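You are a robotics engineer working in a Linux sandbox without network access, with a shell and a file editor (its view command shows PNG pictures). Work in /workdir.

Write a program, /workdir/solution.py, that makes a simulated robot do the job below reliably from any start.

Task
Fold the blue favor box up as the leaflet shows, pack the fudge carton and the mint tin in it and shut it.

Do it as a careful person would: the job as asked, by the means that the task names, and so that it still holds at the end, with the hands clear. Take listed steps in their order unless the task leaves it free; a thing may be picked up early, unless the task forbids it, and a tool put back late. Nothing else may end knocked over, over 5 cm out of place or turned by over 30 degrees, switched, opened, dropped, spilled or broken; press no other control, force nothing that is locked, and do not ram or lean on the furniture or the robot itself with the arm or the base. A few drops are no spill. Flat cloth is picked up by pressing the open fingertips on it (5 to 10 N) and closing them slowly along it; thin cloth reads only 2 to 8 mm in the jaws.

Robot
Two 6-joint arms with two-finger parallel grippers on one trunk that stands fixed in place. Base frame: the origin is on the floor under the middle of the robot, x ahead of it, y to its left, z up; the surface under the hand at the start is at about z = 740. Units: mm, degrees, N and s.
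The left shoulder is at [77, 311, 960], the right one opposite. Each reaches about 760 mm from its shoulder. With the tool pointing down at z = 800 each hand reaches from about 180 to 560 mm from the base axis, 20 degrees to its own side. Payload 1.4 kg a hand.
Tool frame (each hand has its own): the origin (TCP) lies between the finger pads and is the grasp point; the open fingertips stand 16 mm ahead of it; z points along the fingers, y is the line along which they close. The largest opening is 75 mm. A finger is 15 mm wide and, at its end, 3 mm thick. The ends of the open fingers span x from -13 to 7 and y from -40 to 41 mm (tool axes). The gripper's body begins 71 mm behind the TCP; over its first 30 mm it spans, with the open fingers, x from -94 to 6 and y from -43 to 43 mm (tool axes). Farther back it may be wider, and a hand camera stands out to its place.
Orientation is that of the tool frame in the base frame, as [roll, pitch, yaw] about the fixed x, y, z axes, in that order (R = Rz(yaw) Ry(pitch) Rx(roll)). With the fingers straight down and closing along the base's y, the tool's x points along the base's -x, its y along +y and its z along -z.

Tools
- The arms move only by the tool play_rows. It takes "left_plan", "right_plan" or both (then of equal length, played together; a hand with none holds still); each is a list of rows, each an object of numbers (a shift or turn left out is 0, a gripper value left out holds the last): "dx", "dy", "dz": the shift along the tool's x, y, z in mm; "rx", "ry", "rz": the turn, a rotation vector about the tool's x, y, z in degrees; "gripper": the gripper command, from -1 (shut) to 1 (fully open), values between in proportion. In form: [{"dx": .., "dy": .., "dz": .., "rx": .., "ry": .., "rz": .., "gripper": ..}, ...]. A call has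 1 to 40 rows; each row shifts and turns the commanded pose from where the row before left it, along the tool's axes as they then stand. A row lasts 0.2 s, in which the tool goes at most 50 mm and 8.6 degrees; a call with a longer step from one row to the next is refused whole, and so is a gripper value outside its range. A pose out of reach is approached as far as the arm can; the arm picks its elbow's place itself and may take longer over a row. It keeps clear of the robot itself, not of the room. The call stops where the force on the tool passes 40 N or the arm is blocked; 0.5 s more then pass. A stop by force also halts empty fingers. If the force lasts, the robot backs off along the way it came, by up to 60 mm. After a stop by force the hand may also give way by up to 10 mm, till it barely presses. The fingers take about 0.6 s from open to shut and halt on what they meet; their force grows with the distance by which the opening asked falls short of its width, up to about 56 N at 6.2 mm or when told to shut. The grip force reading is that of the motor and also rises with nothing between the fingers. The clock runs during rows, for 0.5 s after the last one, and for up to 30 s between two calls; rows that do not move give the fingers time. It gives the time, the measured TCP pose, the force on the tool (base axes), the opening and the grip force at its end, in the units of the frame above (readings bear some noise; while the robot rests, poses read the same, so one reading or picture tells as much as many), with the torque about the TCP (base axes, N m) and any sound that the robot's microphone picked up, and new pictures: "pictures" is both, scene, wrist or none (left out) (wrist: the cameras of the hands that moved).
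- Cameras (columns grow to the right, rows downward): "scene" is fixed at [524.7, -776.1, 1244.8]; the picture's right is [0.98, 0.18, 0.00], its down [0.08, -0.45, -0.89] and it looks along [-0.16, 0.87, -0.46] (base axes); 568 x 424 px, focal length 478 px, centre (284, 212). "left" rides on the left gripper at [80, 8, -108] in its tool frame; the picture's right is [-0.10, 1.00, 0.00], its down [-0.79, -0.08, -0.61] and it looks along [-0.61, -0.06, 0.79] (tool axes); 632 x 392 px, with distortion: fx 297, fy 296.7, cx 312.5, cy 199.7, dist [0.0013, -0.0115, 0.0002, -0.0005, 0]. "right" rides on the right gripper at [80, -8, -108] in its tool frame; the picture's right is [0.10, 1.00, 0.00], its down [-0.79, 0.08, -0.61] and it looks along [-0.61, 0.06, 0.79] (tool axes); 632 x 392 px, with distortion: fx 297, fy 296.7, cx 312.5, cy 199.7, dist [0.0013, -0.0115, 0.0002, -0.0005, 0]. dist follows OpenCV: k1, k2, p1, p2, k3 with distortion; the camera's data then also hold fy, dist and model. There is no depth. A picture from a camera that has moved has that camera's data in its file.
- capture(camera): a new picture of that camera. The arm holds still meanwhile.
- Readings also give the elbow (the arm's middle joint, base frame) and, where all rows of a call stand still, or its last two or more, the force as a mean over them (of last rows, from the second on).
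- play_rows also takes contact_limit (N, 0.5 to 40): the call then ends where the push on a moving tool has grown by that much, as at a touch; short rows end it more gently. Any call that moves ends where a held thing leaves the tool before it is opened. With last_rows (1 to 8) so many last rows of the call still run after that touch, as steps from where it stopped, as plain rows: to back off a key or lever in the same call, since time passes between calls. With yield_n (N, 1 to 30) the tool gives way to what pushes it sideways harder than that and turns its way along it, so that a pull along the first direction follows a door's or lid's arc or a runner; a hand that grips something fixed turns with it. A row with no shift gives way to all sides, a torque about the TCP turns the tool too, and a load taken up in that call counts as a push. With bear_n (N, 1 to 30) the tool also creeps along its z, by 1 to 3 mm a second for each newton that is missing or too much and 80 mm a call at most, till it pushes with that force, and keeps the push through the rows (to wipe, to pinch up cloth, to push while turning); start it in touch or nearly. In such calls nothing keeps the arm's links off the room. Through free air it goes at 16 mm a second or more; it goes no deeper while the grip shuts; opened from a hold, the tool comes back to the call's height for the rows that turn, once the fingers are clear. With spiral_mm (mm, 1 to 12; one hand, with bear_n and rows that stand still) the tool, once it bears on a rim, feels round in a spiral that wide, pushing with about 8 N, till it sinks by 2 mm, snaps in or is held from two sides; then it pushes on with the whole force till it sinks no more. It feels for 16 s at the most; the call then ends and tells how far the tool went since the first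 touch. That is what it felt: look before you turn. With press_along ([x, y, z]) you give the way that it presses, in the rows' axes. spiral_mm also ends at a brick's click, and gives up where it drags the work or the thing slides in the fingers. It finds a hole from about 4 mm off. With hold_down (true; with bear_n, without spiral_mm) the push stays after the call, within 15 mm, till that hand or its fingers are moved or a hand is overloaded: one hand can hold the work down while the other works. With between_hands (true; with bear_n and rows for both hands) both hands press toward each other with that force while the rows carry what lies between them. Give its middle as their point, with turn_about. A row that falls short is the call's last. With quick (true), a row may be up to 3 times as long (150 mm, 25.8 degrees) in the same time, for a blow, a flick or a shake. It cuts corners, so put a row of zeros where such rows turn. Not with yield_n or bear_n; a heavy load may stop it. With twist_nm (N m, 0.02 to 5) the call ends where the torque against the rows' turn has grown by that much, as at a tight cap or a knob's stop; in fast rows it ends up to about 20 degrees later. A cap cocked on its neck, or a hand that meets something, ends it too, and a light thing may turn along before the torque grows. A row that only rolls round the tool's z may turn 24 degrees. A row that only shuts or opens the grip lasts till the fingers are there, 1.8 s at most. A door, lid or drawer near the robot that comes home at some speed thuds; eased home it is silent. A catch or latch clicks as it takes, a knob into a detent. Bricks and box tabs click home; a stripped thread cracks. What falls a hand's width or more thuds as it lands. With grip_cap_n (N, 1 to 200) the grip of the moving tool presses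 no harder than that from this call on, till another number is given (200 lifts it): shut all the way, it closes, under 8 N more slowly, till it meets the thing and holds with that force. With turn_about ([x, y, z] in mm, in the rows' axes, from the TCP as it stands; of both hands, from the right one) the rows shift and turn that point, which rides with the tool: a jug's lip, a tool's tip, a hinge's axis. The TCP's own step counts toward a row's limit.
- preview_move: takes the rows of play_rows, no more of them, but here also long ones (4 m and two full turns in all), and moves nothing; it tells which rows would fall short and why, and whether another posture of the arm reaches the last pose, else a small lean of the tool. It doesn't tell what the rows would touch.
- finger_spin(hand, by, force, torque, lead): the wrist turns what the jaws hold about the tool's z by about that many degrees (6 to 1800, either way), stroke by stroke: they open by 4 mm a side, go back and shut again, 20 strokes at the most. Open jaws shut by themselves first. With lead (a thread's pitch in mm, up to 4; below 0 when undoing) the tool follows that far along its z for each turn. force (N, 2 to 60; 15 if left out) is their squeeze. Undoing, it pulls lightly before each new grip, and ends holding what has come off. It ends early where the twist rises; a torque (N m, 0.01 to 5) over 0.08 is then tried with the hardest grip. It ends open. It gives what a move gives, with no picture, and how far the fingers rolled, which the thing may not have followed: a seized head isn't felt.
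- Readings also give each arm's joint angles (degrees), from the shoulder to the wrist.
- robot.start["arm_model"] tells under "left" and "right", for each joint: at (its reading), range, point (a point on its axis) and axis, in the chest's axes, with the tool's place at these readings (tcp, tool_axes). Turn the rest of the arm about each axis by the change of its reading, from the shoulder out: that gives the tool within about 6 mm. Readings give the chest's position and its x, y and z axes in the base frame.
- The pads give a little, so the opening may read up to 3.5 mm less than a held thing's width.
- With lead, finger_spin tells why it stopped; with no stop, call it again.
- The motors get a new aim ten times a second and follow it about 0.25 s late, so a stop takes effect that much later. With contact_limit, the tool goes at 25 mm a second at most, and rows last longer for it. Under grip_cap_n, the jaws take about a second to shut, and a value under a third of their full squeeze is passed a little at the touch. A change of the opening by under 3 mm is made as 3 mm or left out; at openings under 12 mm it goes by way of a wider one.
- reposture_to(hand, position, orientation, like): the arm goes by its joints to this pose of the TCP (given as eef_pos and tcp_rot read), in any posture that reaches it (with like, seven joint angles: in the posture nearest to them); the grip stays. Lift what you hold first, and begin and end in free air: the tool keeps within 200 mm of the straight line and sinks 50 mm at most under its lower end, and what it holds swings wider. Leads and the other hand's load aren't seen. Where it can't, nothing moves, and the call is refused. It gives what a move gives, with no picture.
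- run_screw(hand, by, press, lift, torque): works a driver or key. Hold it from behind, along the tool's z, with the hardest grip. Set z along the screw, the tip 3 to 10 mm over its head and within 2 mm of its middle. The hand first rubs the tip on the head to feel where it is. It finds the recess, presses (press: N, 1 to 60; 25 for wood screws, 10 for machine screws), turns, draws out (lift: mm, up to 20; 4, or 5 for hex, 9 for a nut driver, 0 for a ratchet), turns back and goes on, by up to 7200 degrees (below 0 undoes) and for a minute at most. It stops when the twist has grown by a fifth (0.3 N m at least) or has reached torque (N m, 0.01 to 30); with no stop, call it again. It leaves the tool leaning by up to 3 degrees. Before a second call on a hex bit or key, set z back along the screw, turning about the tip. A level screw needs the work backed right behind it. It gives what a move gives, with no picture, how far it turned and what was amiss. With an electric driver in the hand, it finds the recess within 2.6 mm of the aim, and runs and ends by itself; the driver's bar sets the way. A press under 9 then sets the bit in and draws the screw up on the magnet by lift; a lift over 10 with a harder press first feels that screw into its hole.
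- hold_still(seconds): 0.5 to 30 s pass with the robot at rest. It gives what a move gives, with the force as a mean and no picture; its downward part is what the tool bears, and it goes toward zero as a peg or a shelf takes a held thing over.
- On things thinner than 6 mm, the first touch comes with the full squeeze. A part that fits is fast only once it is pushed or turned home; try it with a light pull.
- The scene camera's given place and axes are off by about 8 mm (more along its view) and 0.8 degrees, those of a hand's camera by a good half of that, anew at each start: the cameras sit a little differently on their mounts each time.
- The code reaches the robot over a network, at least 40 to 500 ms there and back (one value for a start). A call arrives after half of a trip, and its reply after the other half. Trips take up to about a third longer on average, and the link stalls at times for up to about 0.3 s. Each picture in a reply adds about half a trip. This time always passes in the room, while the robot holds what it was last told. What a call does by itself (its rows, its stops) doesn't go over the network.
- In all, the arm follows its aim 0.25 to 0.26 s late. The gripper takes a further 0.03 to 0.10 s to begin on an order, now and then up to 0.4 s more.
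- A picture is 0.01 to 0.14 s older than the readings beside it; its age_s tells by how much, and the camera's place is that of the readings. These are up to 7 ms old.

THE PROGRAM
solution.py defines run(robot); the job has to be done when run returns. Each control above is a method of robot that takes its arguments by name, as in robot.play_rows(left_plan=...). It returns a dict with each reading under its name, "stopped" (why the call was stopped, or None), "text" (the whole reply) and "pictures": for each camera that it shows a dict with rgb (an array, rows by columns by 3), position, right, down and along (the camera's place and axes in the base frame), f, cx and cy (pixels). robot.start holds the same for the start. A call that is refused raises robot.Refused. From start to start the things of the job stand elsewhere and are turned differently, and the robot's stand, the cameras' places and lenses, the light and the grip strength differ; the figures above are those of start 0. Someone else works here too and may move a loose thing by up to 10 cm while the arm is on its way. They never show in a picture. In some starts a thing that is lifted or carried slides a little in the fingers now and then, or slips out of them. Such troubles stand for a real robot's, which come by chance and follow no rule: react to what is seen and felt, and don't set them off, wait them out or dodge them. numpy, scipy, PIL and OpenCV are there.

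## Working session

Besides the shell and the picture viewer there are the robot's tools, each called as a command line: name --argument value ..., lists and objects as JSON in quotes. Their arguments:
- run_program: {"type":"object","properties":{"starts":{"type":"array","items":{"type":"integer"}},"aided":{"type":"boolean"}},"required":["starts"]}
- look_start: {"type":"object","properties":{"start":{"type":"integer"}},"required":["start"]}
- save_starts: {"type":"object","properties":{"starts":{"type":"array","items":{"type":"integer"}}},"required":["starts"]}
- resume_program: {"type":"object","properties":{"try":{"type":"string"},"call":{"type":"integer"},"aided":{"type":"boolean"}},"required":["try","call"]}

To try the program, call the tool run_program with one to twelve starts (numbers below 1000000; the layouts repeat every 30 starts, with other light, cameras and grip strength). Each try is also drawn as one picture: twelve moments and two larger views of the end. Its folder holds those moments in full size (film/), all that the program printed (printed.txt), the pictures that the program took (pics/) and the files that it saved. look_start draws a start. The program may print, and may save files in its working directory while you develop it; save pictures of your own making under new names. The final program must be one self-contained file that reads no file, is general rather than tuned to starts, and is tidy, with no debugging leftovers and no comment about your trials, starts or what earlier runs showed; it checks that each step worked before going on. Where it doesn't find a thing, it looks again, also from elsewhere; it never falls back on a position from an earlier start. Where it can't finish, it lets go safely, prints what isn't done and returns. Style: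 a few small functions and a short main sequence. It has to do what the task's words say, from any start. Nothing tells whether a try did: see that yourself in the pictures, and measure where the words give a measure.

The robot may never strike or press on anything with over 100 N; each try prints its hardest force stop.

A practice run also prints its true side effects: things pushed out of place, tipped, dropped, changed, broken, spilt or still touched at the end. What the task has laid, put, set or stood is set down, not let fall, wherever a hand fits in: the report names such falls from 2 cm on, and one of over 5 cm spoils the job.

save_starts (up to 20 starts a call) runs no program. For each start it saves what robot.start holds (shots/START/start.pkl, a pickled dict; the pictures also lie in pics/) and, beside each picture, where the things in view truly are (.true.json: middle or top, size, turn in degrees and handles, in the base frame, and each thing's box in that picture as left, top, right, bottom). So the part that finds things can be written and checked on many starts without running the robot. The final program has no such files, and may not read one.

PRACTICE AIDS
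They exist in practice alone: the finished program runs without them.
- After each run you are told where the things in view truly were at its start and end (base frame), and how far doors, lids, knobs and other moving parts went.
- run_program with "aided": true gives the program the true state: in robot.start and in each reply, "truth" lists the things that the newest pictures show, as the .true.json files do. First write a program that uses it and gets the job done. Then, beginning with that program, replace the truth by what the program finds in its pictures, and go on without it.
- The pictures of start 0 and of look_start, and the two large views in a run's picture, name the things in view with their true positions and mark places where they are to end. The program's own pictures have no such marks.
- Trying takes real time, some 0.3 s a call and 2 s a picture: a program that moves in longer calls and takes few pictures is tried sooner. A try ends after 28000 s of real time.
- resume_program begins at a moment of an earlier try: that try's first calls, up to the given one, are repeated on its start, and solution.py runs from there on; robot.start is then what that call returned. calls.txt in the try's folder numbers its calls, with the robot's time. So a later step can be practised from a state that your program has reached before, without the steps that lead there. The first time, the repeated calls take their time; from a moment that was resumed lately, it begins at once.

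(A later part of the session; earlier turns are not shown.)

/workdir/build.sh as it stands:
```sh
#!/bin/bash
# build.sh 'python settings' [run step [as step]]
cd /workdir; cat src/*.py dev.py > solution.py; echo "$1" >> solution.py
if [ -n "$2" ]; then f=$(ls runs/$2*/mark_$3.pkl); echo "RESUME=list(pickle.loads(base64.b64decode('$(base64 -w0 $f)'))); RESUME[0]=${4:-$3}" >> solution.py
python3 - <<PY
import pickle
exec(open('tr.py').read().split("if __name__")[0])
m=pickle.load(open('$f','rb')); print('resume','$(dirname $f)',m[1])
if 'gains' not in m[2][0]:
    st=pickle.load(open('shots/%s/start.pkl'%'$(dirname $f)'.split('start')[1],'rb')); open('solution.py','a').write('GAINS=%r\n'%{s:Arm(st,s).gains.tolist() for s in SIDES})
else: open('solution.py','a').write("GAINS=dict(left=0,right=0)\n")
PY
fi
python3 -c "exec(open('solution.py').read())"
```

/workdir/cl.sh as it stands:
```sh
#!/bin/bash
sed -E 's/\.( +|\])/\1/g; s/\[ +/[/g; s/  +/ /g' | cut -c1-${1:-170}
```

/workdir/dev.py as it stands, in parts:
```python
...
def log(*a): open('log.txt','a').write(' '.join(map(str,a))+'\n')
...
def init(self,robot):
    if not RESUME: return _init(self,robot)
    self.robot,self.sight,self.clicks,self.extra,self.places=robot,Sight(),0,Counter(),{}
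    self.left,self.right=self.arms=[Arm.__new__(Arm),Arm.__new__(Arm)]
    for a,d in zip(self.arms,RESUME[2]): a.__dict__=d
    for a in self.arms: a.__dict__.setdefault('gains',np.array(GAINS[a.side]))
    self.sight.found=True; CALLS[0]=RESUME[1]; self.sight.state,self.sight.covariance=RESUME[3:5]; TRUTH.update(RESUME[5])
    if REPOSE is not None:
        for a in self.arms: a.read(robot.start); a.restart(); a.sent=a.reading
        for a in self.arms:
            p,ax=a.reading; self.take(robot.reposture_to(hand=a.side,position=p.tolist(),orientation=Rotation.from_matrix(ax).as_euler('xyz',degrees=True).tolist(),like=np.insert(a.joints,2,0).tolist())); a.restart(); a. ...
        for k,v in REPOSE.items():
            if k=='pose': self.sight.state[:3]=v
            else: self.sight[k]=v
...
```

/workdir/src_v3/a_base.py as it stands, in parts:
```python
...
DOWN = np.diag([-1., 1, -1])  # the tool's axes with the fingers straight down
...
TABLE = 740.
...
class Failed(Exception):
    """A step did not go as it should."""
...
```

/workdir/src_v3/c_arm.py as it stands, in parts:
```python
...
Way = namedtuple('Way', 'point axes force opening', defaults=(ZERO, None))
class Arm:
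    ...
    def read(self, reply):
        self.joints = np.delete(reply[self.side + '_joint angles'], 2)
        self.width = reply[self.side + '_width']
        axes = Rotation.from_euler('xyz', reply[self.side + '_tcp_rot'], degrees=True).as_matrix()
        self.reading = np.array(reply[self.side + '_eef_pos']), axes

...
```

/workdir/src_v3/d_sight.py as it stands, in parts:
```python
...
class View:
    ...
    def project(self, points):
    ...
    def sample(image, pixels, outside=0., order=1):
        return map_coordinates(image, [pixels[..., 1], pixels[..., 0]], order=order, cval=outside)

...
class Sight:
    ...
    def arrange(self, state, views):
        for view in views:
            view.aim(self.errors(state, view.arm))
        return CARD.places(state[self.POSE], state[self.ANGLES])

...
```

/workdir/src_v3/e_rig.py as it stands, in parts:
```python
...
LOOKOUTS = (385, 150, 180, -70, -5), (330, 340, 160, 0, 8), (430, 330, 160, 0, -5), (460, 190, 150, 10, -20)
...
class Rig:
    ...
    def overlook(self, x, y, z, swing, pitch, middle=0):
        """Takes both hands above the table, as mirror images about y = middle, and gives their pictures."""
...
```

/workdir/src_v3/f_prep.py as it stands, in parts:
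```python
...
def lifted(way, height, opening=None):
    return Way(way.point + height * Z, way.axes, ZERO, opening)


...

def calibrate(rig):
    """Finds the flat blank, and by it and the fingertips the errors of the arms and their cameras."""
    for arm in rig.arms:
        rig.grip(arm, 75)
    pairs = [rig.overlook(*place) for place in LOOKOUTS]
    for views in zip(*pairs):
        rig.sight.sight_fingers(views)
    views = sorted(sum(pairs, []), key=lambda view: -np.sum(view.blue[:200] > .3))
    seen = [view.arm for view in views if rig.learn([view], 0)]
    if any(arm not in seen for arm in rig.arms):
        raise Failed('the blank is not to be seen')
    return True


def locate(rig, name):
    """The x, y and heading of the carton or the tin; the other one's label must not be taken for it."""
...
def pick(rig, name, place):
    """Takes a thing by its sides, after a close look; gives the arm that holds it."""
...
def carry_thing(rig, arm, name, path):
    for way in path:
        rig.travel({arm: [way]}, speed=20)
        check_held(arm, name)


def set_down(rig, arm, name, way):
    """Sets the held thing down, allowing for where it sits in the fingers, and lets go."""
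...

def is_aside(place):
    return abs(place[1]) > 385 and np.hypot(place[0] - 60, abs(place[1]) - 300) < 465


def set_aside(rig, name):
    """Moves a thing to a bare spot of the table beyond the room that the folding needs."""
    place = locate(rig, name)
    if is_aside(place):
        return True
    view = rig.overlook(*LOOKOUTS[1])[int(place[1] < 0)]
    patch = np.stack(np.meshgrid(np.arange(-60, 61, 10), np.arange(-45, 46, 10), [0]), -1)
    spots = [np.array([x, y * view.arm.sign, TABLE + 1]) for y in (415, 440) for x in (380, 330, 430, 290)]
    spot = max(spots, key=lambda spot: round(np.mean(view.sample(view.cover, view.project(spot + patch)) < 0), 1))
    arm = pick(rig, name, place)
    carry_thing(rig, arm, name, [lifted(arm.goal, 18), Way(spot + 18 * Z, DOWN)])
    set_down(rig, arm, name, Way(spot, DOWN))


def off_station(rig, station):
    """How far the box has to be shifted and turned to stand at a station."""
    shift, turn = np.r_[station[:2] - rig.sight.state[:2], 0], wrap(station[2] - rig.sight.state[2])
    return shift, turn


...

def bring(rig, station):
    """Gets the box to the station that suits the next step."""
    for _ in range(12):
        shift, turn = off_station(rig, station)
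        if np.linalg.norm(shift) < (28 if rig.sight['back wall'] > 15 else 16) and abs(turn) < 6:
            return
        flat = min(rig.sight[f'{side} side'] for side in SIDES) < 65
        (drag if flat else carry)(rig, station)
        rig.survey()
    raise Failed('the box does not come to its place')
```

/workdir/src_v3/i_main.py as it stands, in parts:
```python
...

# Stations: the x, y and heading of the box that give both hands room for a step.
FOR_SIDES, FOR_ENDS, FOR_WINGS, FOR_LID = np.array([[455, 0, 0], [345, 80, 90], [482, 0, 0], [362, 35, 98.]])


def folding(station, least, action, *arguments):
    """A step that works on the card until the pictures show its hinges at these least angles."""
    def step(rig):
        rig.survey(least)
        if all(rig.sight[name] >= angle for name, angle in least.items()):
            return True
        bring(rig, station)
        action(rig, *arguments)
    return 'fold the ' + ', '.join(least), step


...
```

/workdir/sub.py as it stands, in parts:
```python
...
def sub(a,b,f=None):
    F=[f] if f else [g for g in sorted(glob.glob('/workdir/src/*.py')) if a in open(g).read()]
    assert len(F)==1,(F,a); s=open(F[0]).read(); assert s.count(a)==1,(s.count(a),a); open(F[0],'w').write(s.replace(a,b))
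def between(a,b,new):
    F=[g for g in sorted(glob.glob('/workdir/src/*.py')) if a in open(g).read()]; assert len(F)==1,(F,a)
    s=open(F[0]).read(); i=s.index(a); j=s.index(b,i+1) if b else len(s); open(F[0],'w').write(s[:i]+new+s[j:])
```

```bash
cd /workdir; cat sub.py; python3 - <<'EOF'
exec(open('sub.py').read())
sub('''    if any(arm not in seen for arm in rig.arms):
        raise Failed('the blank is not to be seen')
    return True
''','''    if any(arm not in seen for arm in rig.arms):
        raise Failed('the blank is not to be seen')
    rig.sight.arrange(rig.sight.state, views)
    rig.edge, rig.ends = table_bounds(views)
    return True
''')
sub('''def calibrate(rig):
    """Finds the flat blank, and by it and the fingertips the errors of the arms and their cameras."""
''','''def table_bounds(views):
    """The x of the table's near edge, and how far the table reaches to the right and to the left."""
    grid = np.stack(np.meshgrid(np.arange(150., 560, 5), np.arange(-520, 521, 5), [TABLE]), -1)[:, :, 0]
    wood = np.any([view.sample(view.cover, view.project(grid), order=0) < 0 for view in views], 0)
    x, y = grid[0, wood.sum(0) > 30, 0], grid[wood.sum(1) > 15, 0, 1]
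    return x.min(), {'right': -y.min(), 'left': y.max()}


def calibrate(rig):
    """Finds the table and the flat blank, and by it and the fingertips the errors of the arms and their cameras."""
''')
between('def is_aside(place):','def off_station','''def set_aside(rig, name):
    """Moves a thing to a bare spot of the table beyond the room that the folding needs."""
    place = locate(rig, name)
    side = int(place[1] < 0)
    farthest = rig.ends[rig.arms[side].side] - 45
    if abs(place[1]) > min(385, farthest - 30) and np.hypot(place[0] - 60, abs(place[1]) - 300) < 465:
        return True
    view = rig.overlook(*LOOKOUTS[1])[side]
    patch = np.stack(np.meshgrid(np.arange(-60, 61, 10), np.arange(-45, 46, 10), [0]), -1)
    spots = [np.array([x, min(y, farthest) * view.arm.sign, TABLE + 1]) for y in (415, 440) for x in (380, 330, 430, 290)]
    spot = max(spots, key=lambda spot: round(np.mean(view.sample(view.cover, view.project(spot + patch)) < 0), 1))
    arm = pick(rig, name, place)
    carry_thing(rig, arm, name, [lifted(arm.goal, 18), Way(spot + 18 * Z, DOWN)])
    set_down(rig, arm, name, Way(spot, DOWN))


''')
sub('''def bring(rig, station):
    """Gets the box to the station that suits the next step."""
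''','''def bring(rig, stations):
    """Gets the box to the station that suits the next step and keeps it well on the table."""
    station = np.array([np.interp(rig.edge, [280, 345], pair) for pair in zip(*stations)])
''')
sub('''# Stations: the x, y and heading of the box that give both hands room for a step.
FOR_SIDES, FOR_ENDS, FOR_WINGS, FOR_LID = np.array([[455, 0, 0], [345, 80, 90], [482, 0, 0], [362, 35, 98.]])
''','''# Stations: the box's x, y and heading that give both hands room for a step, if the table's edge is near and if far.
FOR_SIDES = (455, 0, 0), (470, 0, 0)
FOR_ENDS = (345, 80, 90), (400, 140, 90)
FOR_WINGS = (482, 0, 0), (530, 0, 0)
FOR_LID = (362, 35, 98), (405, 35, 98)
''')
sub('def folding(station, least','def folding(stations, least')
sub('''        bring(rig, station)
        action''','''        bring(rig, stations)
        action''')
EOF
cat >> dev.py <<'EOF'
EDGE=None
_tb=table_bounds
def table_bounds(views):
    r=_tb(views); log('  table',r); 
    grid = np.stack(np.meshgrid(np.arange(150., 560, 5), np.arange(-520, 521, 5), [TABLE]), -1)[:, :, 0]
    cv2.imwrite('wood.png',np.uint8(255*np.any([view.sample(view.cover, view.project(grid), order=0) < 0 for view in views], 0)))
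    return (EDGE or r[0],r[1])
EOF
sed -i 's/self.robot,self.sight,self.clicks,self.extra,self.places=robot,Sight(),0,Counter(),{}/self.robot,self.sight,self.clicks,self.extra,self.places=robot,Sight(),0,Counter(),{}; self.edge,self.ends=EDGE or 200,dict(left=520,right=520)/' dev.py
./build.sh "STOP=1"; awk 'length>120' src/*.py
```

```text
import glob
def sub(a,b,f=None):
    F=[f] if f else [g for g in sorted(glob.glob('/workdir/src/*.py')) if a in open(g).read()]
    assert len(F)==1,(F,a); s=open(F[0]).read(); assert s.count(a)==1,(s.count(a),a); open(F[0],'w').write(s.replace(a,b))
def between(a,b,new):
    F=[g for g in sorted(glob.glob('/workdir/src/*.py')) if a in open(g).read()]; assert len(F)==1,(F,a)
    s=open(F[0]).read(); i=s.index(a); j=s.index(b,i+1) if b else len(s); open(F[0],'w').write(s[:i]+new+s[j:])
    spots = [np.array([x, min(y, farthest) * view.arm.sign, TABLE + 1]) for y in (415, 440) for x in (380, 330, 430, 290)]
```

run_program --starts '[19,9,26,24,7,1]' --aided true

```text
start 19: the program ran to its end; ended at 16 s after 10 calls; force stops 0; side effects: none; picture: runs/132_start19/film.png
truly, at the start (base frame, mm): blue favor box middle [423.0, 166.0, 741.0], turned -88.0 degrees; fudge carton middle [405.0, 365.0, 749.0], turned -106.0 degrees; blue favor box inside top [425.0, 167.0, 743.0], turned -88.0 degrees; mint tin middle [509.0, -180.0, 749.0], turned -142.0 degrees; blue favor box left side middle [420.0, 279.0, 741.0], turned to -0.0 degrees (shut 90.0, open 0.0); blue favor box left front ear middle [332.0, 276.0, 741.0], turned to -0.0 degrees (shut 90.0, open 0.0); blue favor box left back ear middle [506.0, 281.0, 741.0], turned to 0.0 degrees (shut 90.0, open 0.0); blue favor box front wall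 middle [336.0, 164.0, 741.0], turned to -0.0 degrees (shut 90.0, open 0.0); blue favor box wall top middle [307.0, 163.0, 741.0], turned to -0.0 degrees (shut 90.0, open 0.0); blue favor box inner wall middle [279.0, 162.0, 741.0], turned to -0.0 degrees (shut 90.0, open 0.0); blue favor box back wall middle [510.0, 169.0, 741.0], turned to -0.0 degrees (shut 90.0, open 0.0); blue favor box left lid wing middle [592.0, 273.0, 741.0], turned to 0.0 degrees (shut 90.0, open 0.0); blue favor box lid middle [592.0, 172.0, 741.0], turned to -0.0 degrees (shut 90.0, open 0.0); blue favor box right front ear middle [339.0, 52.0, 741.0], turned to -0.0 degrees (shut 90.0, open 0.0); blue favor box right side middle [427.0, 54.0, 741.0], turned to -0.0 degrees (shut 90.0, open 0.0); blue favor box right back ear middle [514.0, 57.0, 741.0], turned to 0.0 degrees (shut 90.0, open 0.0)
truly, at the end (base frame, mm): blue favor box middle [423.0, 166.0, 741.0], turned -88.0 degrees; fudge carton middle [405.0, 365.0, 749.0], turned -106.0 degrees; blue favor box inside top [425.0, 167.0, 743.0], turned -88.0 degrees; mint tin middle [509.0, -180.0, 749.0], turned -142.0 degrees; blue favor box back wall middle [510.0, 169.0, 741.0], turned to -0.0 degrees (shut 90.0, open 0.0); blue favor box left side middle [420.0, 279.0, 741.0], turned to -0.0 degrees (shut 90.0, open 0.0); blue favor box left back ear middle [506.0, 281.0, 741.0], turned to 0.0 degrees (shut 90.0, open 0.0); blue favor box front wall middle [336.0, 164.0, 741.0], turned to -0.0 degrees (shut 90.0, open 0.0); blue favor box right side middle [427.0, 54.0, 741.0], turned to -0.0 degrees (shut 90.0, open 0.0); blue favor box lid middle [592.0, 172.0, 741.0], turned to -0.0 degrees (shut 90.0, open 0.0); blue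 favor box right back ear middle [514.0, 57.0, 741.0], turned to 0.0 degrees (shut 90.0, open 0.0); blue favor box wall top middle [307.0, 163.0, 741.0], turned to -0.0 degrees (shut 90.0, open 0.0); blue favor box left front ear middle [332.0, 276.0, 741.0], turned to -0.0 degrees (shut 90.0, open 0.0); blue favor box left lid wing middle [592.0, 273.0, 741.0], turned to 0.0 degrees (shut 90.0, open 0.0); blue favor box right front ear middle [339.0, 52.0, 741.0], turned to -0.0 degrees (shut 90.0, open 0.0); blue favor box inner wall middle [279.0, 162.0, 741.0], turned to -0.0 degrees (shut 90.0, open 0.0)
truly, parts that move: blue favor box left side turns from 90 (shut) to 0 (open) degrees: -0 at the start, -0 to -0 on the way, -0 at the end; blue favor box left front ear turns from 90 (shut) to 0 (open) degrees: -0 at the start, -0 to -0 on the way, -0 at the end; blue favor box left back ear turns from 90 (shut) to 0 (open) degrees: 0 at the start, 0 to 0 on the way, 0 at the end; blue favor box front wall turns from 90 (shut) to 0 (open) degrees: -0 at the start, -0 to -0 on the way, -0 at the end; blue favor box wall top turns from 90 (shut) to 0 (open) degrees: -0 at the start, -0 to -0 on the way, -0 at the end; blue favor box inner wall turns from 90 (shut) to 0 (open) degrees: -0 at the start, -0 to -0 on the way, -0 at the end; blue favor box back wall turns from 90 (shut) to 0 (open) degrees: -0 at the start, -0 to -0 on the way, -0 at the end; blue favor box left lid wing turns from 90 (shut) to 0 (open) degrees: 0 at the start, 0 to 0 on the way, 0 at the end

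start 9: the program ran to its end; ended at 20 s after 10 calls; force stops 0; side effects: none; picture: runs/132_start9/film.png
truly, at the start (base frame, mm): blue favor box middle [537.0, 53.0, 741.0], turned 43.0 degrees; fudge carton middle [595.0, 251.0, 749.0], turned -165.0 degrees; blue favor box inside top [536.0, 54.0, 743.0], turned 43.0 degrees; mint tin middle [402.0, -112.0, 749.0], turned 85.0 degrees; blue favor box lid flap middle [368.0, 232.0, 741.0], turned to 0.0 degrees (shut 90.0, open 0.0); blue favor box right lid wing middle [492.0, 247.0, 741.0], turned to 0.0 degrees (shut 90.0, open 0.0)
truly, at the end (base frame, mm): blue favor box middle [537.0, 53.0, 741.0], turned 43.0 degrees; fudge carton middle [595.0, 251.0, 749.0], turned -165.0 degrees; blue favor box inside top [536.0, 54.0, 743.0], turned 43.0 degrees; mint tin middle [402.0, -112.0, 749.0], turned 85.0 degrees; blue favor box lid middle [421.0, 176.0, 741.0], turned to -0.0 degrees (shut 90.0, open 0.0); blue favor box back wall middle [477.0, 117.0, 741.0], turned to -0.0 degrees (shut 90.0, open 0.0); blue favor box right lid wing middle [492.0, 247.0, 741.0], turned to 0.0 degrees (shut 90.0, open 0.0); blue favor box lid flap middle [368.0, 232.0, 741.0], turned to 0.0 degrees (shut 90.0, open 0.0); blue favor box right back ear middle [559.0, 193.0, 741.0], turned to 0.0 degrees (shut 90.0, open 0.0); blue favor box left front ear middle [516.0, -87.0, 741.0], turned to -0.0 degrees (shut 90.0, open 0.0); blue favor box left lid wing middle [346.0, 109.0, 741.0], turned to 0.0 degrees (shut 90.0, open 0.0); blue favor box left back ear middle [396.0, 39.0, 741.0], turned to 0.0 degrees (shut 90.0, open 0.0); blue favor box left side middle [456.0, -24.0, 741.0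], turned to -0.0 degrees (shut 90.0, open 0.0); blue favor box right side middle [619.0, 130.0, 741.0], turned to -0.0 degrees (shut 90.0, open 0.0); blue favor box wall top middle [617.0, -31.0, 741.0], turned to -0.0 degrees (shut 90.0, open 0.0); blue favor box inner wall middle [636.0, -52.0, 741.0], turned to -0.0 degrees (shut 90.0, open 0.0)
truly, parts that move: blue favor box lid flap turns from 90 (shut) to 0 (open) degrees: 0 at the start, 0 to 0 on the way, 0 at the end; blue favor box right lid wing turns from 90 (shut) to 0 (open) degrees: 0 at the start, 0 to 0 on the way, 0 at the end; blue favor box lid turns from 90 (shut) to 0 (open) degrees: -0 at the start, -0 to -0 on the way, -0 at the end; blue favor box left lid wing turns from 90 (shut) to 0 (open) degrees: 0 at the start, 0 to 0 on the way, 0 at the end; blue favor box back wall turns from 90 (shut) to 0 (open) degrees: -0 at the start, -0 to -0 on the way, -0 at the end; blue favor box left back ear turns from 90 (shut) to 0 (open) degrees: 0 at the start, 0 to 0 on the way, 0 at the end; blue favor box left front ear turns from 90 (shut) to 0 (open) degrees: -0 at the start, -0 to -0 on the way, -0 at the end; blue favor box left side turns from 90 (shut) to 0 (open) degrees: -0 at the start, -0 to -0 on the way, -0 at the end

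start 26: the program ran to its end; ended at 15 s after 10 calls; force stops 0; side effects: none; picture: runs/132_start26/film.png
truly, at the start (base frame, mm): blue favor box middle [516.0, -263.0, 741.0], turned 38.0 degrees; fudge carton middle [521.0, 154.0, 749.0], turned -57.0 degrees; blue favor box inside top [515.0, -262.0, 743.0], turned 38.0 degrees; mint tin middle [454.0, -521.0, 749.0], turned 0.0 degrees; blue favor box left side middle [428.0, -332.0, 741.0], turned to -0.0 degrees (shut 90.0, open 0.0); blue favor box left back ear middle [374.0, -264.0, 741.0], turned to 0.0 degrees (shut 90.0, open 0.0); blue favor box left front ear middle [481.0, -401.0, 741.0], turned to -0.0 degrees (shut 90.0, open 0.0); blue favor box left lid wing middle [331.0, -190.0, 741.0], turned to 0.0 degrees (shut 90.0, open 0.0); blue favor box back wall middle [462.0, -195.0, 741.0], turned to -0.0 degrees (shut 90.0, open 0.0); blue favor box front wall middle [570.0, -332.0, 741.0], turned to -0.0 degrees (shut 90.0, open 0.0); blue favor box wall top middle [587.0, -355.0, 741.0], turned to -0.0 degrees (shut 90.0, open 0.0); blue favor box lid middle [412.0, -130.0, 741.0], turned to -0.0 degrees (shut 90.0, open 0.0); blue favor box inner wall middle [605.0, -377.0, 741.0], turned to -0.0 degrees (shut 90.0, open 0.0); blue favor box lid flap middle [364.0, -69.0, 741.0], turned to 0.0 degrees (shut 90.0, open 0.0); blue favor box right side middle [604.0, -194.0, 741.0], turned to -0.0 degrees (shut 90.0, open 0.0); blue favor box right back ear middle [551.0, -126.0, 741.0], turned to 0.0 degrees (shut 90.0, open 0.0)
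truly, at the end (base frame, mm): blue favor box middle [516.0, -263.0, 741.0], turned 38.0 degrees; fudge carton middle [521.0, 154.0, 749.0], turned -57.0 degrees; blue favor box inside top [515.0, -262.0, 743.0], turned 38.0 degrees; mint tin middle [454.0, -521.0, 749.0], turned 0.0 degrees; blue favor box back wall middle [462.0, -195.0, 741.0], turned to -0.0 degrees (shut 90.0, open 0.0); blue favor box lid middle [412.0, -130.0, 741.0], turned to -0.0 degrees (shut 90.0, open 0.0); blue favor box left back ear middle [374.0, -264.0, 741.0], turned to 0.0 degrees (shut 90.0, open 0.0); blue favor box right back ear middle [551.0, -126.0, 741.0], turned to 0.0 degrees (shut 90.0, open 0.0); blue favor box left lid wing middle [331.0, -190.0, 741.0], turned to 0.0 degrees (shut 90.0, open 0.0); blue favor box right lid wing middle [489.0, -66.0, 741.0], turned to 0.0 degrees (shut 90.0, open 0.0); blue favor box lid flap middle [364.0, -69.0, 741.0], turned to 0.0 degrees (shut 90.0, open 0.0); blue favor box left side middle [428.0, -332.0, 741.0], turned to -0.0 degrees (shut 90.0, open 0.0); blue favor box right side middle [604.0, -194.0, 741.0], turned to -0.0 degrees (shut 90.0, open 0.0); blue favor box front wall middle [570.0, -332.0, 741.0], turned to -0.0 degrees (shut 90.0, open 0.0); blue favor box wall top middle [587.0, -355.0, 741.0], turned to -0.0 degrees (shut 90.0, open 0.0); blue favor box left front ear middle [481.0, -401.0, 741.0], turned to -0.0 degrees (shut 90.0, open 0.0)
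truly, parts that move: blue favor box left side turns from 90 (shut) to 0 (open) degrees: -0 at the start, -0 to -0 on the way, -0 at the end; blue favor box left back ear turns from 90 (shut) to 0 (open) degrees: 0 at the start, 0 to 0 on the way, 0 at the end; blue favor box left front ear turns from 90 (shut) to 0 (open) degrees: -0 at the start, -0 to -0 on the way, -0 at the end; blue favor box left lid wing turns from 90 (shut) to 0 (open) degrees: 0 at the start, 0 to 0 on the way, 0 at the end; blue favor box back wall turns from 90 (shut) to 0 (open) degrees: -0 at the start, -0 to -0 on the way, -0 at the end; blue favor box front wall turns from 90 (shut) to 0 (open) degrees: -0 at the start, -0 to -0 on the way, -0 at the end; blue favor box wall top turns from 90 (shut) to 0 (open) degrees: -0 at the start, -0 to -0 on the way, -0 at the end; blue favor box lid turns from 90 (shut) to 0 (open) degrees: -0 at the start, -0 to -0 on the way, -0 at the end

start 24: the program ran to its end; ended at 16 s after 10 calls; force stops 0; side effects: none; picture: runs/132_start24/film.png
truly, at the start (base frame, mm): blue favor box middle [419.0, -89.0, 741.0], turned -107.0 degrees; fudge carton middle [453.0, 126.0, 749.0], turned 150.0 degrees; blue favor box inside top [421.0, -89.0, 743.0], turned -107.0 degrees; mint tin middle [429.0, -415.0, 749.0], turned 37.0 degrees; blue favor box left front ear middle [369.0, 44.0, 741.0], turned to -0.0 degrees (shut 90.0, open 0.0); blue favor box right front ear middle [302.0, -170.0, 741.0], turned to -0.0 degrees (shut 90.0, open 0.0); blue favor box right side middle [386.0, -196.0, 741.0], turned to -0.0 degrees (shut 90.0, open 0.0)
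truly, at the end (base frame, mm): blue favor box middle [419.0, -89.0, 741.0], turned -107.0 degrees; fudge carton middle [453.0, 126.0, 749.0], turned 150.0 degrees; blue favor box inside top [421.0, -89.0, 743.0], turned -107.0 degrees; mint tin middle [429.0, -415.0, 749.0], turned 37.0 degrees; blue favor box right back ear middle [469.0, -221.0, 741.0], turned to 0.0 degrees (shut 90.0, open 0.0); blue favor box right side middle [386.0, -196.0, 741.0], turned to -0.0 degrees (shut 90.0, open 0.0); blue favor box back wall middle [502.0, -114.0, 741.0], turned to -0.0 degrees (shut 90.0, open 0.0); blue favor box right lid wing middle [554.0, -236.0, 741.0], turned to 0.0 degrees (shut 90.0, open 0.0); blue favor box lid middle [581.0, -139.0, 741.0], turned to -0.0 degrees (shut 90.0, open 0.0); blue favor box right front ear middle [302.0, -170.0, 741.0], turned to -0.0 degrees (shut 90.0, open 0.0); blue favor box left front ear middle [369.0, 44.0, 741.0], turned to -0.0 degrees (shut 90.0, open 0.0); blue favor box left side middle [452.0, 18.0, 741.0], turned to -0.0 degrees (shut 90.0, open 0.0); blue favor box front wall middle [336.0, -63.0, 741.0], turned to -0.0 degrees (shut 90.0, open 0.0); blue favor box wall top middle [308.0, -54.0, 741.0], turned to -0.0 degrees (shut 90.0, open 0.0); blue favor box left back ear middle [535.0, -7.0, 741.0], turned to 0.0 degrees (shut 90.0, open 0.0); blue favor box lid flap middle [655.0, -162.0, 741.0], turned to -0.0 degrees (shut 90.0, open 0.0)
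truly, parts that move: blue favor box left front ear turns from 90 (shut) to 0 (open) degrees: -0 at the start, -0 to -0 on the way, -0 at the end; blue favor box right front ear turns from 90 (shut) to 0 (open) degrees: -0 at the start, -0 to -0 on the way, -0 at the end; blue favor box right side turns from 90 (shut) to 0 (open) degrees: -0 at the start, -0 to -0 on the way, -0 at the end; blue favor box front wall turns from 90 (shut) to 0 (open) degrees: -0 at the start, -0 to -0 on the way, -0 at the end; blue favor box right back ear turns from 90 (shut) to 0 (open) degrees: 0 at the start, 0 to 0 on the way, 0 at the end; blue favor box wall top turns from 90 (shut) to 0 (open) degrees: -0 at the start, -0 to -0 on the way, -0 at the end; blue favor box back wall turns from 90 (shut) to 0 (open) degrees: -0 at the start, -0 to -0 on the way, -0 at the end; blue favor box inner wall turns from 90 (shut) to 0 (open) degrees: -0 at the start, -0 to -0 on the way, -0 at the end

start 7: the program ran to its end; ended at 16 s after 10 calls; force stops 0; side effects: none; picture: runs/132_start7/film.png
truly, at the start (base frame, mm): blue favor box middle [454.0, -202.0, 741.0], turned 29.0 degrees; fudge carton middle [454.0, 192.0, 749.0], turned -73.0 degrees; blue favor box inside top [454.0, -200.0, 743.0], turned 29.0 degrees; mint tin middle [511.0, -424.0, 749.0], turned 154.0 degrees; blue favor box left front ear middle [399.0, -333.0, 741.0], turned to -0.0 degrees (shut 90.0, open 0.0); blue favor box left side middle [356.0, -256.0, 741.0], turned to -0.0 degrees (shut 90.0, open 0.0); blue favor box lid flap middle [335.0, 14.0, 741.0], turned to 0.0 degrees (shut 90.0, open 0.0); blue favor box left back ear middle [314.0, -180.0, 741.0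], turned to 0.0 degrees (shut 90.0, open 0.0)
truly, at the end (base frame, mm): blue favor box middle [454.0, -202.0, 741.0], turned 29.0 degrees; fudge carton middle [454.0, 192.0, 749.0], turned -73.0 degrees; blue favor box inside top [454.0, -200.0, 743.0], turned 29.0 degrees; mint tin middle [511.0, -424.0, 749.0], turned 154.0 degrees; blue favor box back wall middle [412.0, -125.0, 741.0], turned to -0.0 degrees (shut 90.0, open 0.0); blue favor box front wall middle [497.0, -278.0, 741.0], turned to -0.0 degrees (shut 90.0, open 0.0); blue favor box right side middle [553.0, -147.0, 741.0], turned to -0.0 degrees (shut 90.0, open 0.0); blue favor box left side middle [356.0, -256.0, 741.0], turned to -0.0 degrees (shut 90.0, open 0.0); blue favor box wall top middle [511.0, -303.0, 741.0], turned to -0.0 degrees (shut 90.0, open 0.0); blue favor box right back ear middle [510.0, -71.0, 741.0], turned to 0.0 degrees (shut 90.0, open 0.0); blue favor box left back ear middle [314.0, -180.0, 741.0], turned to 0.0 degrees (shut 90.0, open 0.0); blue favor box right front ear middle [595.0, -224.0, 741.0], turned to -0.0 degrees (shut 90.0, open 0.0); blue favor box left front ear middle [399.0, -333.0, 741.0], turned to -0.0 degrees (shut 90.0, open 0.0); blue favor box inner wall middle [525.0, -328.0, 741.0], turned to -0.0 degrees (shut 90.0, open 0.0); blue favor box lid middle [372.0, -54.0, 741.0], turned to -0.0 degrees (shut 90.0, open 0.0); blue favor box right lid wing middle [459.0, -2.0, 741.0], turned to 0.0 degrees (shut 90.0, open 0.0)
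truly, parts that move: blue favor box left front ear turns from 90 (shut) to 0 (open) degrees: -0 at the start, -0 to -0 on the way, -0 at the end; blue favor box left side turns from 90 (shut) to 0 (open) degrees: -0 at the start, -0 to -0 on the way, -0 at the end; blue favor box lid flap turns from 90 (shut) to 0 (open) degrees: 0 at the start, 0 to 0 on the way, 0 at the end; blue favor box left back ear turns from 90 (shut) to 0 (open) degrees: 0 at the start, 0 to 0 on the way, 0 at the end; blue favor box back wall turns from 90 (shut) to 0 (open) degrees: -0 at the start, -0 to -0 on the way, -0 at the end; blue favor box lid turns from 90 (shut) to 0 (open) degrees: -0 at the start, -0 to -0 on the way, -0 at the end; blue favor box left lid wing turns from 90 (shut) to 0 (open) degrees: 0 at the start, 0 to 0 on the way, 0 at the end; blue favor box right back ear turns from 90 (shut) to 0 (open) degrees: 0 at the start, 0 to 0 on the way, 0 at the end

start 1: the program ran to its end; ended at 19 s after 10 calls; force stops 0; side effects: none; picture: runs/132_start1/film.png
truly, at the start (base frame, mm): blue favor box middle [307.0, 9.0, 741.0], turned 163.0 degrees; fudge carton middle [498.0, 347.0, 749.0], turned 131.0 degrees; blue favor box inside top [306.0, 8.0, 743.0], turned 163.0 degrees; mint tin middle [530.0, -217.0, 749.0], turned -54.0 degrees; red plug middle [390.0, -795.0, 747.0], turned -90.0 degrees; blue favor box lid flap middle [235.0, -227.0, 741.0], turned to -0.0 degrees (shut 90.0, open 0.0); blue favor box left lid wing middle [353.0, -185.0, 741.0], turned to 0.0 degrees (shut 90.0, open 0.0); blue favor box lid middle [258.0, -153.0, 741.0], turned to 0.0 degrees (shut 90.0, open 0.0); blue favor box inner wall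 middle [349.0, 148.0, 741.0], turned to -0.0 degrees (shut 90.0, open 0.0); blue favor box right front ear middle [225.0, 126.0, 741.0], turned to -0.0 degrees (shut 90.0, open 0.0); blue favor box wall top middle [340.0, 121.0, 741.0], turned to -0.0 degrees (shut 90.0, open 0.0); blue favor box left back ear middle [389.0, -106.0, 741.0], turned to 0.0 degrees (shut 90.0, open 0.0)
truly, at the end (base frame, mm): blue favor box middle [307.0, 9.0, 741.0], turned 163.0 degrees; fudge carton middle [498.0, 347.0, 749.0], turned 131.0 degrees; blue favor box inside top [306.0, 8.0, 743.0], turned 163.0 degrees; mint tin middle [530.0, -217.0, 749.0], turned -54.0 degrees; blue favor box inner wall middle [349.0, 148.0, 741.0], turned to -0.0 degrees (shut 90.0, open 0.0); blue favor box left lid wing middle [353.0, -185.0, 741.0], turned to 0.0 degrees (shut 90.0, open 0.0); blue favor box left back ear middle [389.0, -106.0, 741.0], turned to 0.0 degrees (shut 90.0, open 0.0); blue favor box left front ear middle [439.0, 61.0, 741.0], turned to -0.0 degrees (shut 90.0, open 0.0); blue favor box wall top middle [340.0, 121.0, 741.0], turned to -0.0 degrees (shut 90.0, open 0.0); blue favor box front wall middle [332.0, 93.0, 741.0], turned to -0.0 degrees (shut 90.0, open 0.0); blue favor box left side middle [414.0, -23.0, 741.0], turned to -0.0 degrees (shut 90.0, open 0.0); blue favor box lid middle [258.0, -153.0, 741.0], turned to 0.0 degrees (shut 90.0, open 0.0); blue favor box back wall middle [282.0, -74.0, 741.0], turned to -0.0 degrees (shut 90.0, open 0.0); leaflet middle [727.0, 158.0, 873.0], turned -80.0 degrees; blue favor box right front ear middle [225.0, 126.0, 741.0], turned to -0.0 degrees (shut 90.0, open 0.0); blue favor box right side middle [199.0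, 42.0, 741.0], turned to -0.0 degrees (shut 90.0, open 0.0)
truly, parts that move: blue favor box lid flap turns from 90 (shut) to 0 (open) degrees: -0 at the start, -0 to -0 on the way, -0 at the end; blue favor box left lid wing turns from 90 (shut) to 0 (open) degrees: 0 at the start, 0 to 0 on the way, 0 at the end; blue favor box lid turns from 90 (shut) to 0 (open) degrees: 0 at the start, 0 to 0 on the way, 0 at the end; blue favor box inner wall turns from 90 (shut) to 0 (open) degrees: -0 at the start, -0 to -0 on the way, -0 at the end; blue favor box right front ear turns from 90 (shut) to 0 (open) degrees: -0 at the start, -0 to -0 on the way, -0 at the end; blue favor box wall top turns from 90 (shut) to 0 (open) degrees: -0 at the start, -0 to -0 on the way, -0 at the end; blue favor box left back ear turns from 90 (shut) to 0 (open) degrees: 0 at the start, 0 to 0 on the way, 0 at the end; blue favor box front wall turns from 90 (shut) to 0 (open) degrees: -0 at the start, -0 to -0 on the way, -0 at the end
```

```bash
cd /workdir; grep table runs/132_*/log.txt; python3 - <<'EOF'
import glob,cv2,numpy as np
ims=[cv2.imread(f) for f in sorted(glob.glob('runs/132_*/wood.png'))]
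cv2.imwrite('/tmp/m.png',cv2.resize(np.hstack([np.pad(i,((0,0),(0,4),(0,0)),constant_values=128) for i in ims]),None,fx=2.5,fy=2.5,interpolation=0))
EOF
```

```text
runs/132_start1/log.txt:  table (np.float64(170.0), {'right': np.float64(520.0), 'left': np.float64(520.0)})
runs/132_start19/log.txt:  table (np.float64(310.0), {'right': np.float64(520.0), 'left': np.float64(520.0)})
runs/132_start24/log.txt:  table (np.float64(220.0), {'right': np.float64(520.0), 'left': np.float64(515.0)})
runs/132_start26/log.txt:  table (np.float64(260.0), {'right': np.float64(520.0), 'left': np.float64(480.0)})
runs/132_start7/log.txt:  table (np.float64(215.0), {'right': np.float64(520.0), 'left': np.float64(470.0)})
runs/132_start9/log.txt:  table (np.float64(265.0), {'right': np.float64(520.0), 'left': np.float64(520.0)})
```

View /tmp/m.png

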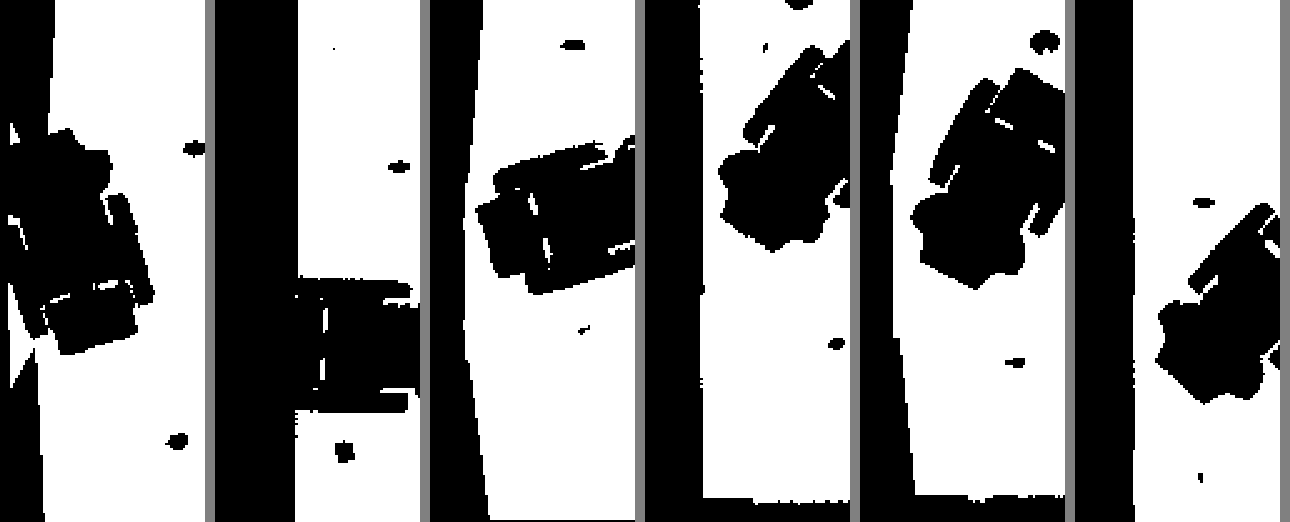

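```bash
cd /workdir; python3 - <<'EOF'
exec(open('sub.py').read())
sub('''    spots = [np.array([x, min(y, farthest) * view.arm.sign, TABLE + 1]) for y in (415, 440) for x in (380, 330, 430, 290)]
''','''    spots = [np.array([x, min(y, farthest) * view.arm.sign, TABLE + 1])
             for y in (415, 440) for x in (380, 330, 430, 290)]
''')
EOF
./build.sh "VERB=2; KEEP=1; EDGE=345; WATCH=('pick','carry_thing','set_down','hold')"; cat sm.sh an.sh
```

```text
#!/bin/bash
# sm.sh RUN : summary of each try
for d in /workdir/runs/$1*; do echo "$(basename $d): $(awk '/^== /{if(s)printf "%s:%d ",s,$(NF-2)-c; s=$2; c=$(NF-2)} /^END/{printf "%s:%d",s,$3-c}' $d/log.txt)"; awk '/^== /{s=$2} /TROUBLE|FAIL|! stop|out of reach/{print "  s"s,$0}' $d/log.txt | sed -E 's/\.( +|\])/\1/g; s/\[ +/[/g; s/  +/ /g' | cut -c1-170; grep -A22 Traceback $d/printed.txt; done; true
#!/bin/bash
for d in /workdir/runs/$1*; do echo $(basename $d) $(grep -E "step lr" $d/log.txt | grep -oE " (llw|rlw|ls|rs|lf)=[0-9]+/[0-9]{2,3}" | head -9 | sed -E 's/=[0-9]+\//=/'); done
```

run_program --starts '[19,9,416]' --aided true

```text
start 19: the program ran to its end; ended at 1445 s after 664 calls; force stops 0; side effects: none; picture: runs/133_start19/film.png
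truly, at the start (base frame, mm): blue favor box middle [423.0, 166.0, 741.0], turned -88.0 degrees; fudge carton middle [405.0, 365.0, 749.0], turned -106.0 degrees; blue favor box inside top [425.0, 167.0, 743.0], turned -88.0 degrees; mint tin middle [509.0, -180.0, 749.0], turned -142.0 degrees; blue favor box left side middle [420.0, 279.0, 741.0], turned to -0.0 degrees (shut 90.0, open 0.0); blue favor box left front ear middle [332.0, 276.0, 741.0], turned to -0.0 degrees (shut 90.0, open 0.0); blue favor box left back ear middle [506.0, 281.0, 741.0], turned to 0.0 degrees (shut 90.0, open 0.0); blue favor box front wall middle [336.0, 164.0, 741.0], turned to -0.0 degrees (shut 90.0, open 0.0); blue favor box wall top middle [307.0, 163.0, 741.0], turned to -0.0 degrees (shut 90.0, open 0.0); blue favor box inner wall middle [279.0, 162.0, 741.0], turned to -0.0 degrees (shut 90.0, open 0.0); blue favor box back wall middle [510.0, 169.0, 741.0], turned to -0.0 degrees (shut 90.0, open 0.0); blue favor box left lid wing middle [592.0, 273.0, 741.0], turned to 0.0 degrees (shut 90.0, open 0.0); blue favor box lid middle [592.0, 172.0, 741.0], turned to -0.0 degrees (shut 90.0, open 0.0); blue favor box right front ear middle [339.0, 52.0, 741.0], turned to -0.0 degrees (shut 90.0, open 0.0); blue favor box right side middle [427.0, 54.0, 741.0], turned to -0.0 degrees (shut 90.0, open 0.0); blue favor box right back ear middle [514.0, 57.0, 741.0], turned to 0.0 degrees (shut 90.0, open 0.0)
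truly, at the end (base frame, mm): blue favor box middle [411.0, 51.0, 741.0], turned -173.0 degrees; blue favor box wall top middle [404.0, 109.0, 793.0], turned to 89.1 degrees (shut 90.0, open 0.0); blue favor box front wall middle [404.0, 112.0, 767.0], turned to 89.4 degrees (shut 90.0, open 0.0); blue favor box inner wall middle [405.0, 105.0, 767.0], turned to 90.1 degrees (shut 90.0, open 0.0); blue favor box lid flap middle [405.0, 101.0, 768.0], turned to 85.6 degrees (shut 90.0, open 0.0); blue favor box back wall middle [418.0, -12.0, 767.0], turned to 87.6 degrees (shut 90.0, open 0.0); blue favor box lid middle [412.0, 44.0, 791.0], turned to 94.1 degrees (shut 90.0, open 0.0); blue favor box right lid wing middle [331.0, 37.0, 772.0], turned to 93.8 degrees (shut 90.0, open 0.0); blue favor box right side middle [326.0, 41.0, 767.0], turned to 90.9 degrees (shut 90.0, open 0.0); blue favor box left side middle [497.0, 61.0, 767.0], turned to 89.5 degrees (shut 90.0, open 0.0)
truly, parts that move: blue favor box left side turns from 90 (shut) to 0 (open) degrees: -0 at the start, -0 to 147.4 on the way, 89.5 at the end; blue favor box left front ear turns from 90 (shut) to 0 (open) degrees: -0 at the start, -30.4 to 148.9 on the way, 89.6 at the end; blue favor box left back ear turns from 90 (shut) to 0 (open) degrees: 0 at the start, -30.3 to 140 on the way, 89.4 at the end; blue favor box front wall turns from 90 (shut) to 0 (open) degrees: -0 at the start, -0.2 to 90.5 on the way, 89.4 at the end; blue favor box wall top turns from 90 (shut) to 0 (open) degrees: -0 at the start, -0 to 97.7 on the way, 89.1 at the end; blue favor box inner wall turns from 90 (shut) to 0 (open) degrees: -0 at the start, -1.6 to 110 on the way, 90.1 at the end; blue favor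 box back wall turns from 90 (shut) to 0 (open) degrees: -0 at the start, -5.6 to 90.5 on the way, 87.6 at the end; blue favor box left lid wing turns from 90 (shut) to 0 (open) degrees: 0 at the start, 0 to 152.6 on the way, 90 at the end
Trouble while trying to fold the front wall, wall top, inner wall: the panel slipped off the finger
Trouble while trying to fold the left lid wing: the panel slipped off the finger
Trouble while trying to fold the lid flap: a hand could not follow its path
The box is folded, packed and shut.

start 9: the program ran to its end; ended at 1437 s after 576 calls; force stops 0; side effects: none; picture: runs/133_start9/film.png
truly, at the start (base frame, mm): blue favor box middle [537.0, 53.0, 741.0], turned 43.0 degrees; fudge carton middle [595.0, 251.0, 749.0], turned -165.0 degrees; blue favor box inside top [536.0, 54.0, 743.0], turned 43.0 degrees; mint tin middle [402.0, -112.0, 749.0], turned 85.0 degrees; blue favor box lid flap middle [368.0, 232.0, 741.0], turned to 0.0 degrees (shut 90.0, open 0.0); blue favor box right lid wing middle [492.0, 247.0, 741.0], turned to 0.0 degrees (shut 90.0, open 0.0)
truly, at the end (base frame, mm): blue favor box middle [409.0, 55.0, 741.0], turned -172.0 degrees; blue favor box wall top middle [401.0, 113.0, 793.0], turned to 89.7 degrees (shut 90.0, open 0.0); blue favor box front wall middle [400.0, 116.0, 767.0], turned to 89.4 degrees (shut 90.0, open 0.0); blue favor box lid flap middle [402.0, 104.0, 770.0], turned to 86.5 degrees (shut 90.0, open 0.0); blue favor box inner wall middle [401.0, 109.0, 767.0], turned to 89.5 degrees (shut 90.0, open 0.0); blue favor box back wall middle [418.0, -7.0, 767.0], turned to 87.6 degrees (shut 90.0, open 0.0); blue favor box right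 front ear middle [344.0, 104.0, 767.0], turned to 89.6 degrees (shut 90.0, open 0.0); blue favor box lid middle [410.0, 48.0, 792.0], turned to 93.2 degrees (shut 90.0, open 0.0); blue favor box right lid wing middle [329.0, 38.0, 773.0], turned to 92.9 degrees (shut 90.0, open 0.0); blue favor box right side middle [323.0, 42.0, 767.0], turned to 89.4 degrees (shut 90.0, open 0.0); blue favor box left side middle [494.0, 67.0, 767.0], turned to 90.8 degrees (shut 90.0, open 0.0)
truly, parts that move: blue favor box lid flap turns from 90 (shut) to 0 (open) degrees: 0 at the start, 0 to 98.1 on the way, 86.5 at the end; blue favor box right lid wing turns from 90 (shut) to 0 (open) degrees: 0 at the start, 0 to 157.6 on the way, 92.9 at the end; blue favor box lid turns from 90 (shut) to 0 (open) degrees: -0 at the start, -0.1 to 93.2 on the way, 93.2 at the end; blue favor box left lid wing turns from 90 (shut) to 0 (open) degrees: 0 at the start, 0 to 155.2 on the way, 91.6 at the end; blue favor box back wall turns from 90 (shut) to 0 (open) degrees: -0 at the start, -4 to 90.5 on the way, 87.6 at the end; blue favor box left back ear turns from 90 (shut) to 0 (open) degrees: 0 at the start, -33 to 149.1 on the way, 89.5 at the end; blue favor box left front ear turns from 90 (shut) to 0 (open) degrees: -0 at the start, -33.1 to 149.9 on the way, 89.6 at the end; blue favor box left side turns from 90 (shut) to 0 (open) degrees: -0 at the start, -0 to 148 on the way, 90.8 at the end
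The box is folded, packed and shut.

start 416: the program ran to its end; ended at 1343 s after 562 calls; force stops 0; side effects: none; picture: runs/133_start416/film.png
truly, at the start (base frame, mm): blue favor box middle [516.0, -263.0, 741.0], turned 38.0 degrees; fudge carton middle [521.0, 154.0, 749.0], turned -57.0 degrees; blue favor box inside top [515.0, -262.0, 743.0], turned 38.0 degrees; mint tin middle [454.0, -521.0, 749.0], turned 0.0 degrees; blue favor box left front ear middle [481.0, -401.0, 741.0], turned to -0.0 degrees (shut 90.0, open 0.0); blue favor box left side middle [428.0, -332.0, 741.0], turned to -0.0 degrees (shut 90.0, open 0.0); blue favor box left back ear middle [374.0, -264.0, 741.0], turned to 0.0 degrees (shut 90.0, open 0.0)
truly, at the end (base frame, mm): blue favor box middle [409.0, 47.0, 741.0], turned -173.0 degrees; blue favor box wall top middle [402.0, 105.0, 792.0], turned to 94.6 degrees (shut 90.0, open 0.0); blue favor box front wall middle [402.0, 108.0, 767.0], turned to 89.5 degrees (shut 90.0, open 0.0); blue favor box inner wall middle [403.0, 101.0, 767.0], turned to 84.6 degrees (shut 90.0, open 0.0); blue favor box lid flap middle [403.0, 97.0, 767.0], turned to 85.2 degrees (shut 90.0, open 0.0); blue favor box right front ear middle [345.0, 98.0, 767.0], turned to 89.6 degrees (shut 90.0, open 0.0); blue favor box back wall middle [417.0, -15.0, 767.0], turned to 87.7 degrees (shut 90.0, open 0.0); blue favor box lid middle [410.0, 40.0, 790.0], turned to 94.5 degrees (shut 90.0, open 0.0); blue favor box right lid wing middle [329.0, 32.0, 772.0], turned to 92.3 degrees (shut 90.0, open 0.0); blue favor box right side middle [323.0, 36.0, 767.0], turned to 89.8 degrees (shut 90.0, open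 0.0); blue favor box left side middle [495.0, 57.0, 767.0], turned to 91.0 degrees (shut 90.0, open 0.0)
truly, parts that move: blue favor box left front ear turns from 90 (shut) to 0 (open) degrees: -0 at the start, -39.1 to 150.7 on the way, 89.6 at the end; blue favor box left side turns from 90 (shut) to 0 (open) degrees: -0 at the start, -0 to 149.5 on the way, 91 at the end; blue favor box left back ear turns from 90 (shut) to 0 (open) degrees: 0 at the start, -39 to 147 on the way, 89.5 at the end; blue favor box lid turns from 90 (shut) to 0 (open) degrees: -0 at the start, -0.1 to 94.6 on the way, 94.5 at the end; blue favor box left lid wing turns from 90 (shut) to 0 (open) degrees: 0 at the start, 0 to 161.8 on the way, 95.4 at the end; blue favor box lid flap turns from 90 (shut) to 0 (open) degrees: 0 at the start, 0 to 108.1 on the way, 85.2 at the end; blue favor box back wall turns from 90 (shut) to 0 (open) degrees: -0 at the start, -6.2 to 90.5 on the way, 87.7 at the end; blue favor box right lid wing turns from 90 (shut) to 0 (open) degrees: 0 at the start, 0 to 156.4 on the way, 92.3 at the end
The box is folded, packed and shut.
```

```bash
cd /workdir; ./sm.sh 133; grep -B8 -A6 "out of reach" runs/133_start19/log.txt | ./cl.sh 260
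```

```text
133_start19: 1:10 2:25 3:23 4:84 5:41 6:42 7:18 8:92 9:18 10:18 11:92 12:33 13:53 14:21 15:27 16:28 17:39
 s8 TROUBLE #258 the panel slipped off the finger ['step:1336', 'fold_front:1176', 'lift_front:1092', 'nip:993', 'lift:987']
 s11 TROUBLE #432 the panel slipped off the finger ['step:1336', 'fold_wing:1051', 'crease:1037', 'nip:993', 'lift:987']
 s13 ! ("right hand out of reach, approached as far as the arm can: row 1 (row 1: the arm can't take that pose from this posture; short by 0.0 mm and 3.0 degrees)", [('le
 s13 TROUBLE #510 a hand could not follow its path ['step:1335', 'bring:924', 'carry:911', 'grip:613', 'play:594']
133_start416: 1:10 2:23 3:4 4:60 5:39 6:42 7:18 8:69 9:18 10:18 11:57 12:32 13:57 14:21 15:27 16:28 17:39
 s1 #10 calibrate l FAIL 0.50 [511 -265 307] err [-5 -2 -1] 1s
 s1 #10 calibrate l FAIL 0.00 [511 -266 307] err [-5 -3 -1] 1s
133_start9: 1:10 2:25 3:23 4:54 5:39 6:30 7:18 8:70 9:18 10:18 11:80 12:33 13:43 14:21 15:27 16:28 17:39
 s8 ! stop stopped in row 11 (left hand): the held thing left the tool; the commanded pose is now the measured one
 s8 ! stop stopped in row 1 (left hand): the held thing left the tool; the commanded pose is now the measured one
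 469 hold:6 r[6 96 -1] d[-2 4 -5] w0 F[1 -2 15] 
 #471 meet l ok 0.80 [530 -7 360] err [-5 1 -0] wt=66/85 iw=85/94 0s
 #480 meet l ok 0.81 [530 -9 360] err [-5 2 -0] wt=66/85 iw=85/94 0s
 #496 step lr ok 0.84 [532 -8 360] err [-3 3 -0] wt=66/85 iw=85/94 rlw=95/95 1s
== 13 fold the lid flap call 496 t 1088
 #498 step lr ok 0.86 [531 -9 360] err [-4 2 -0] wt=66/85 iw=85/94 lf=-0/0 1s
 #500 step lrlr ok 0.88 [529 -9 360] err [-6 2 -0] wt=61/85 iw=85/94 lf=-0/0 2s
 #503 carry r ok 0.80 [530 -10 360] err [-5 1 -0] wt=61/85 iw=85/94 0s
 ! ("right hand out of reach, approached as far as the arm can: row 1 (row 1: the arm can't take that pose from this posture; short by 0.0 mm and 3.0 degrees)", [('left', [-6.5, 6.5, 0.0, 115.2, 58.4, 88.5, -6.2], [-6.3, 5.6, 116.0, 57.1, 87.7, -5.4]),
 ('right', [33.6, 65.6, 0.0, 46.0, 54.8, 70.3, -60.5], [34.5, 68.0, 44.7, 57.2, 69.4, -61.2])])
 TROUBLE #510 a hand could not follow its path ['step:1335', 'bring:924', 'carry:911', 'grip:613', 'play:594']
 #518 step lr ok 0.84 [412 36 458] err [-5 0 -0] wt=59/85 iw=85/94 lf=-0/0 3s
 519 hold:3 l[-36 74 54] d[-8 2 -11] w0 F[0 0 2] r[-1 -112 121] d[-1 -2 1] w72 F[-6 2 -0] rlw=95 BOX[-111 59 -1 98]
 #520 hold lr ok 0.88 [410 37 458] err [-7 1 -0] wt=59/85 iw=85/94 1s
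 521 hold:5 l[-37 77 9] d[-9 5 -11] w0 F[2 1 2] 
```

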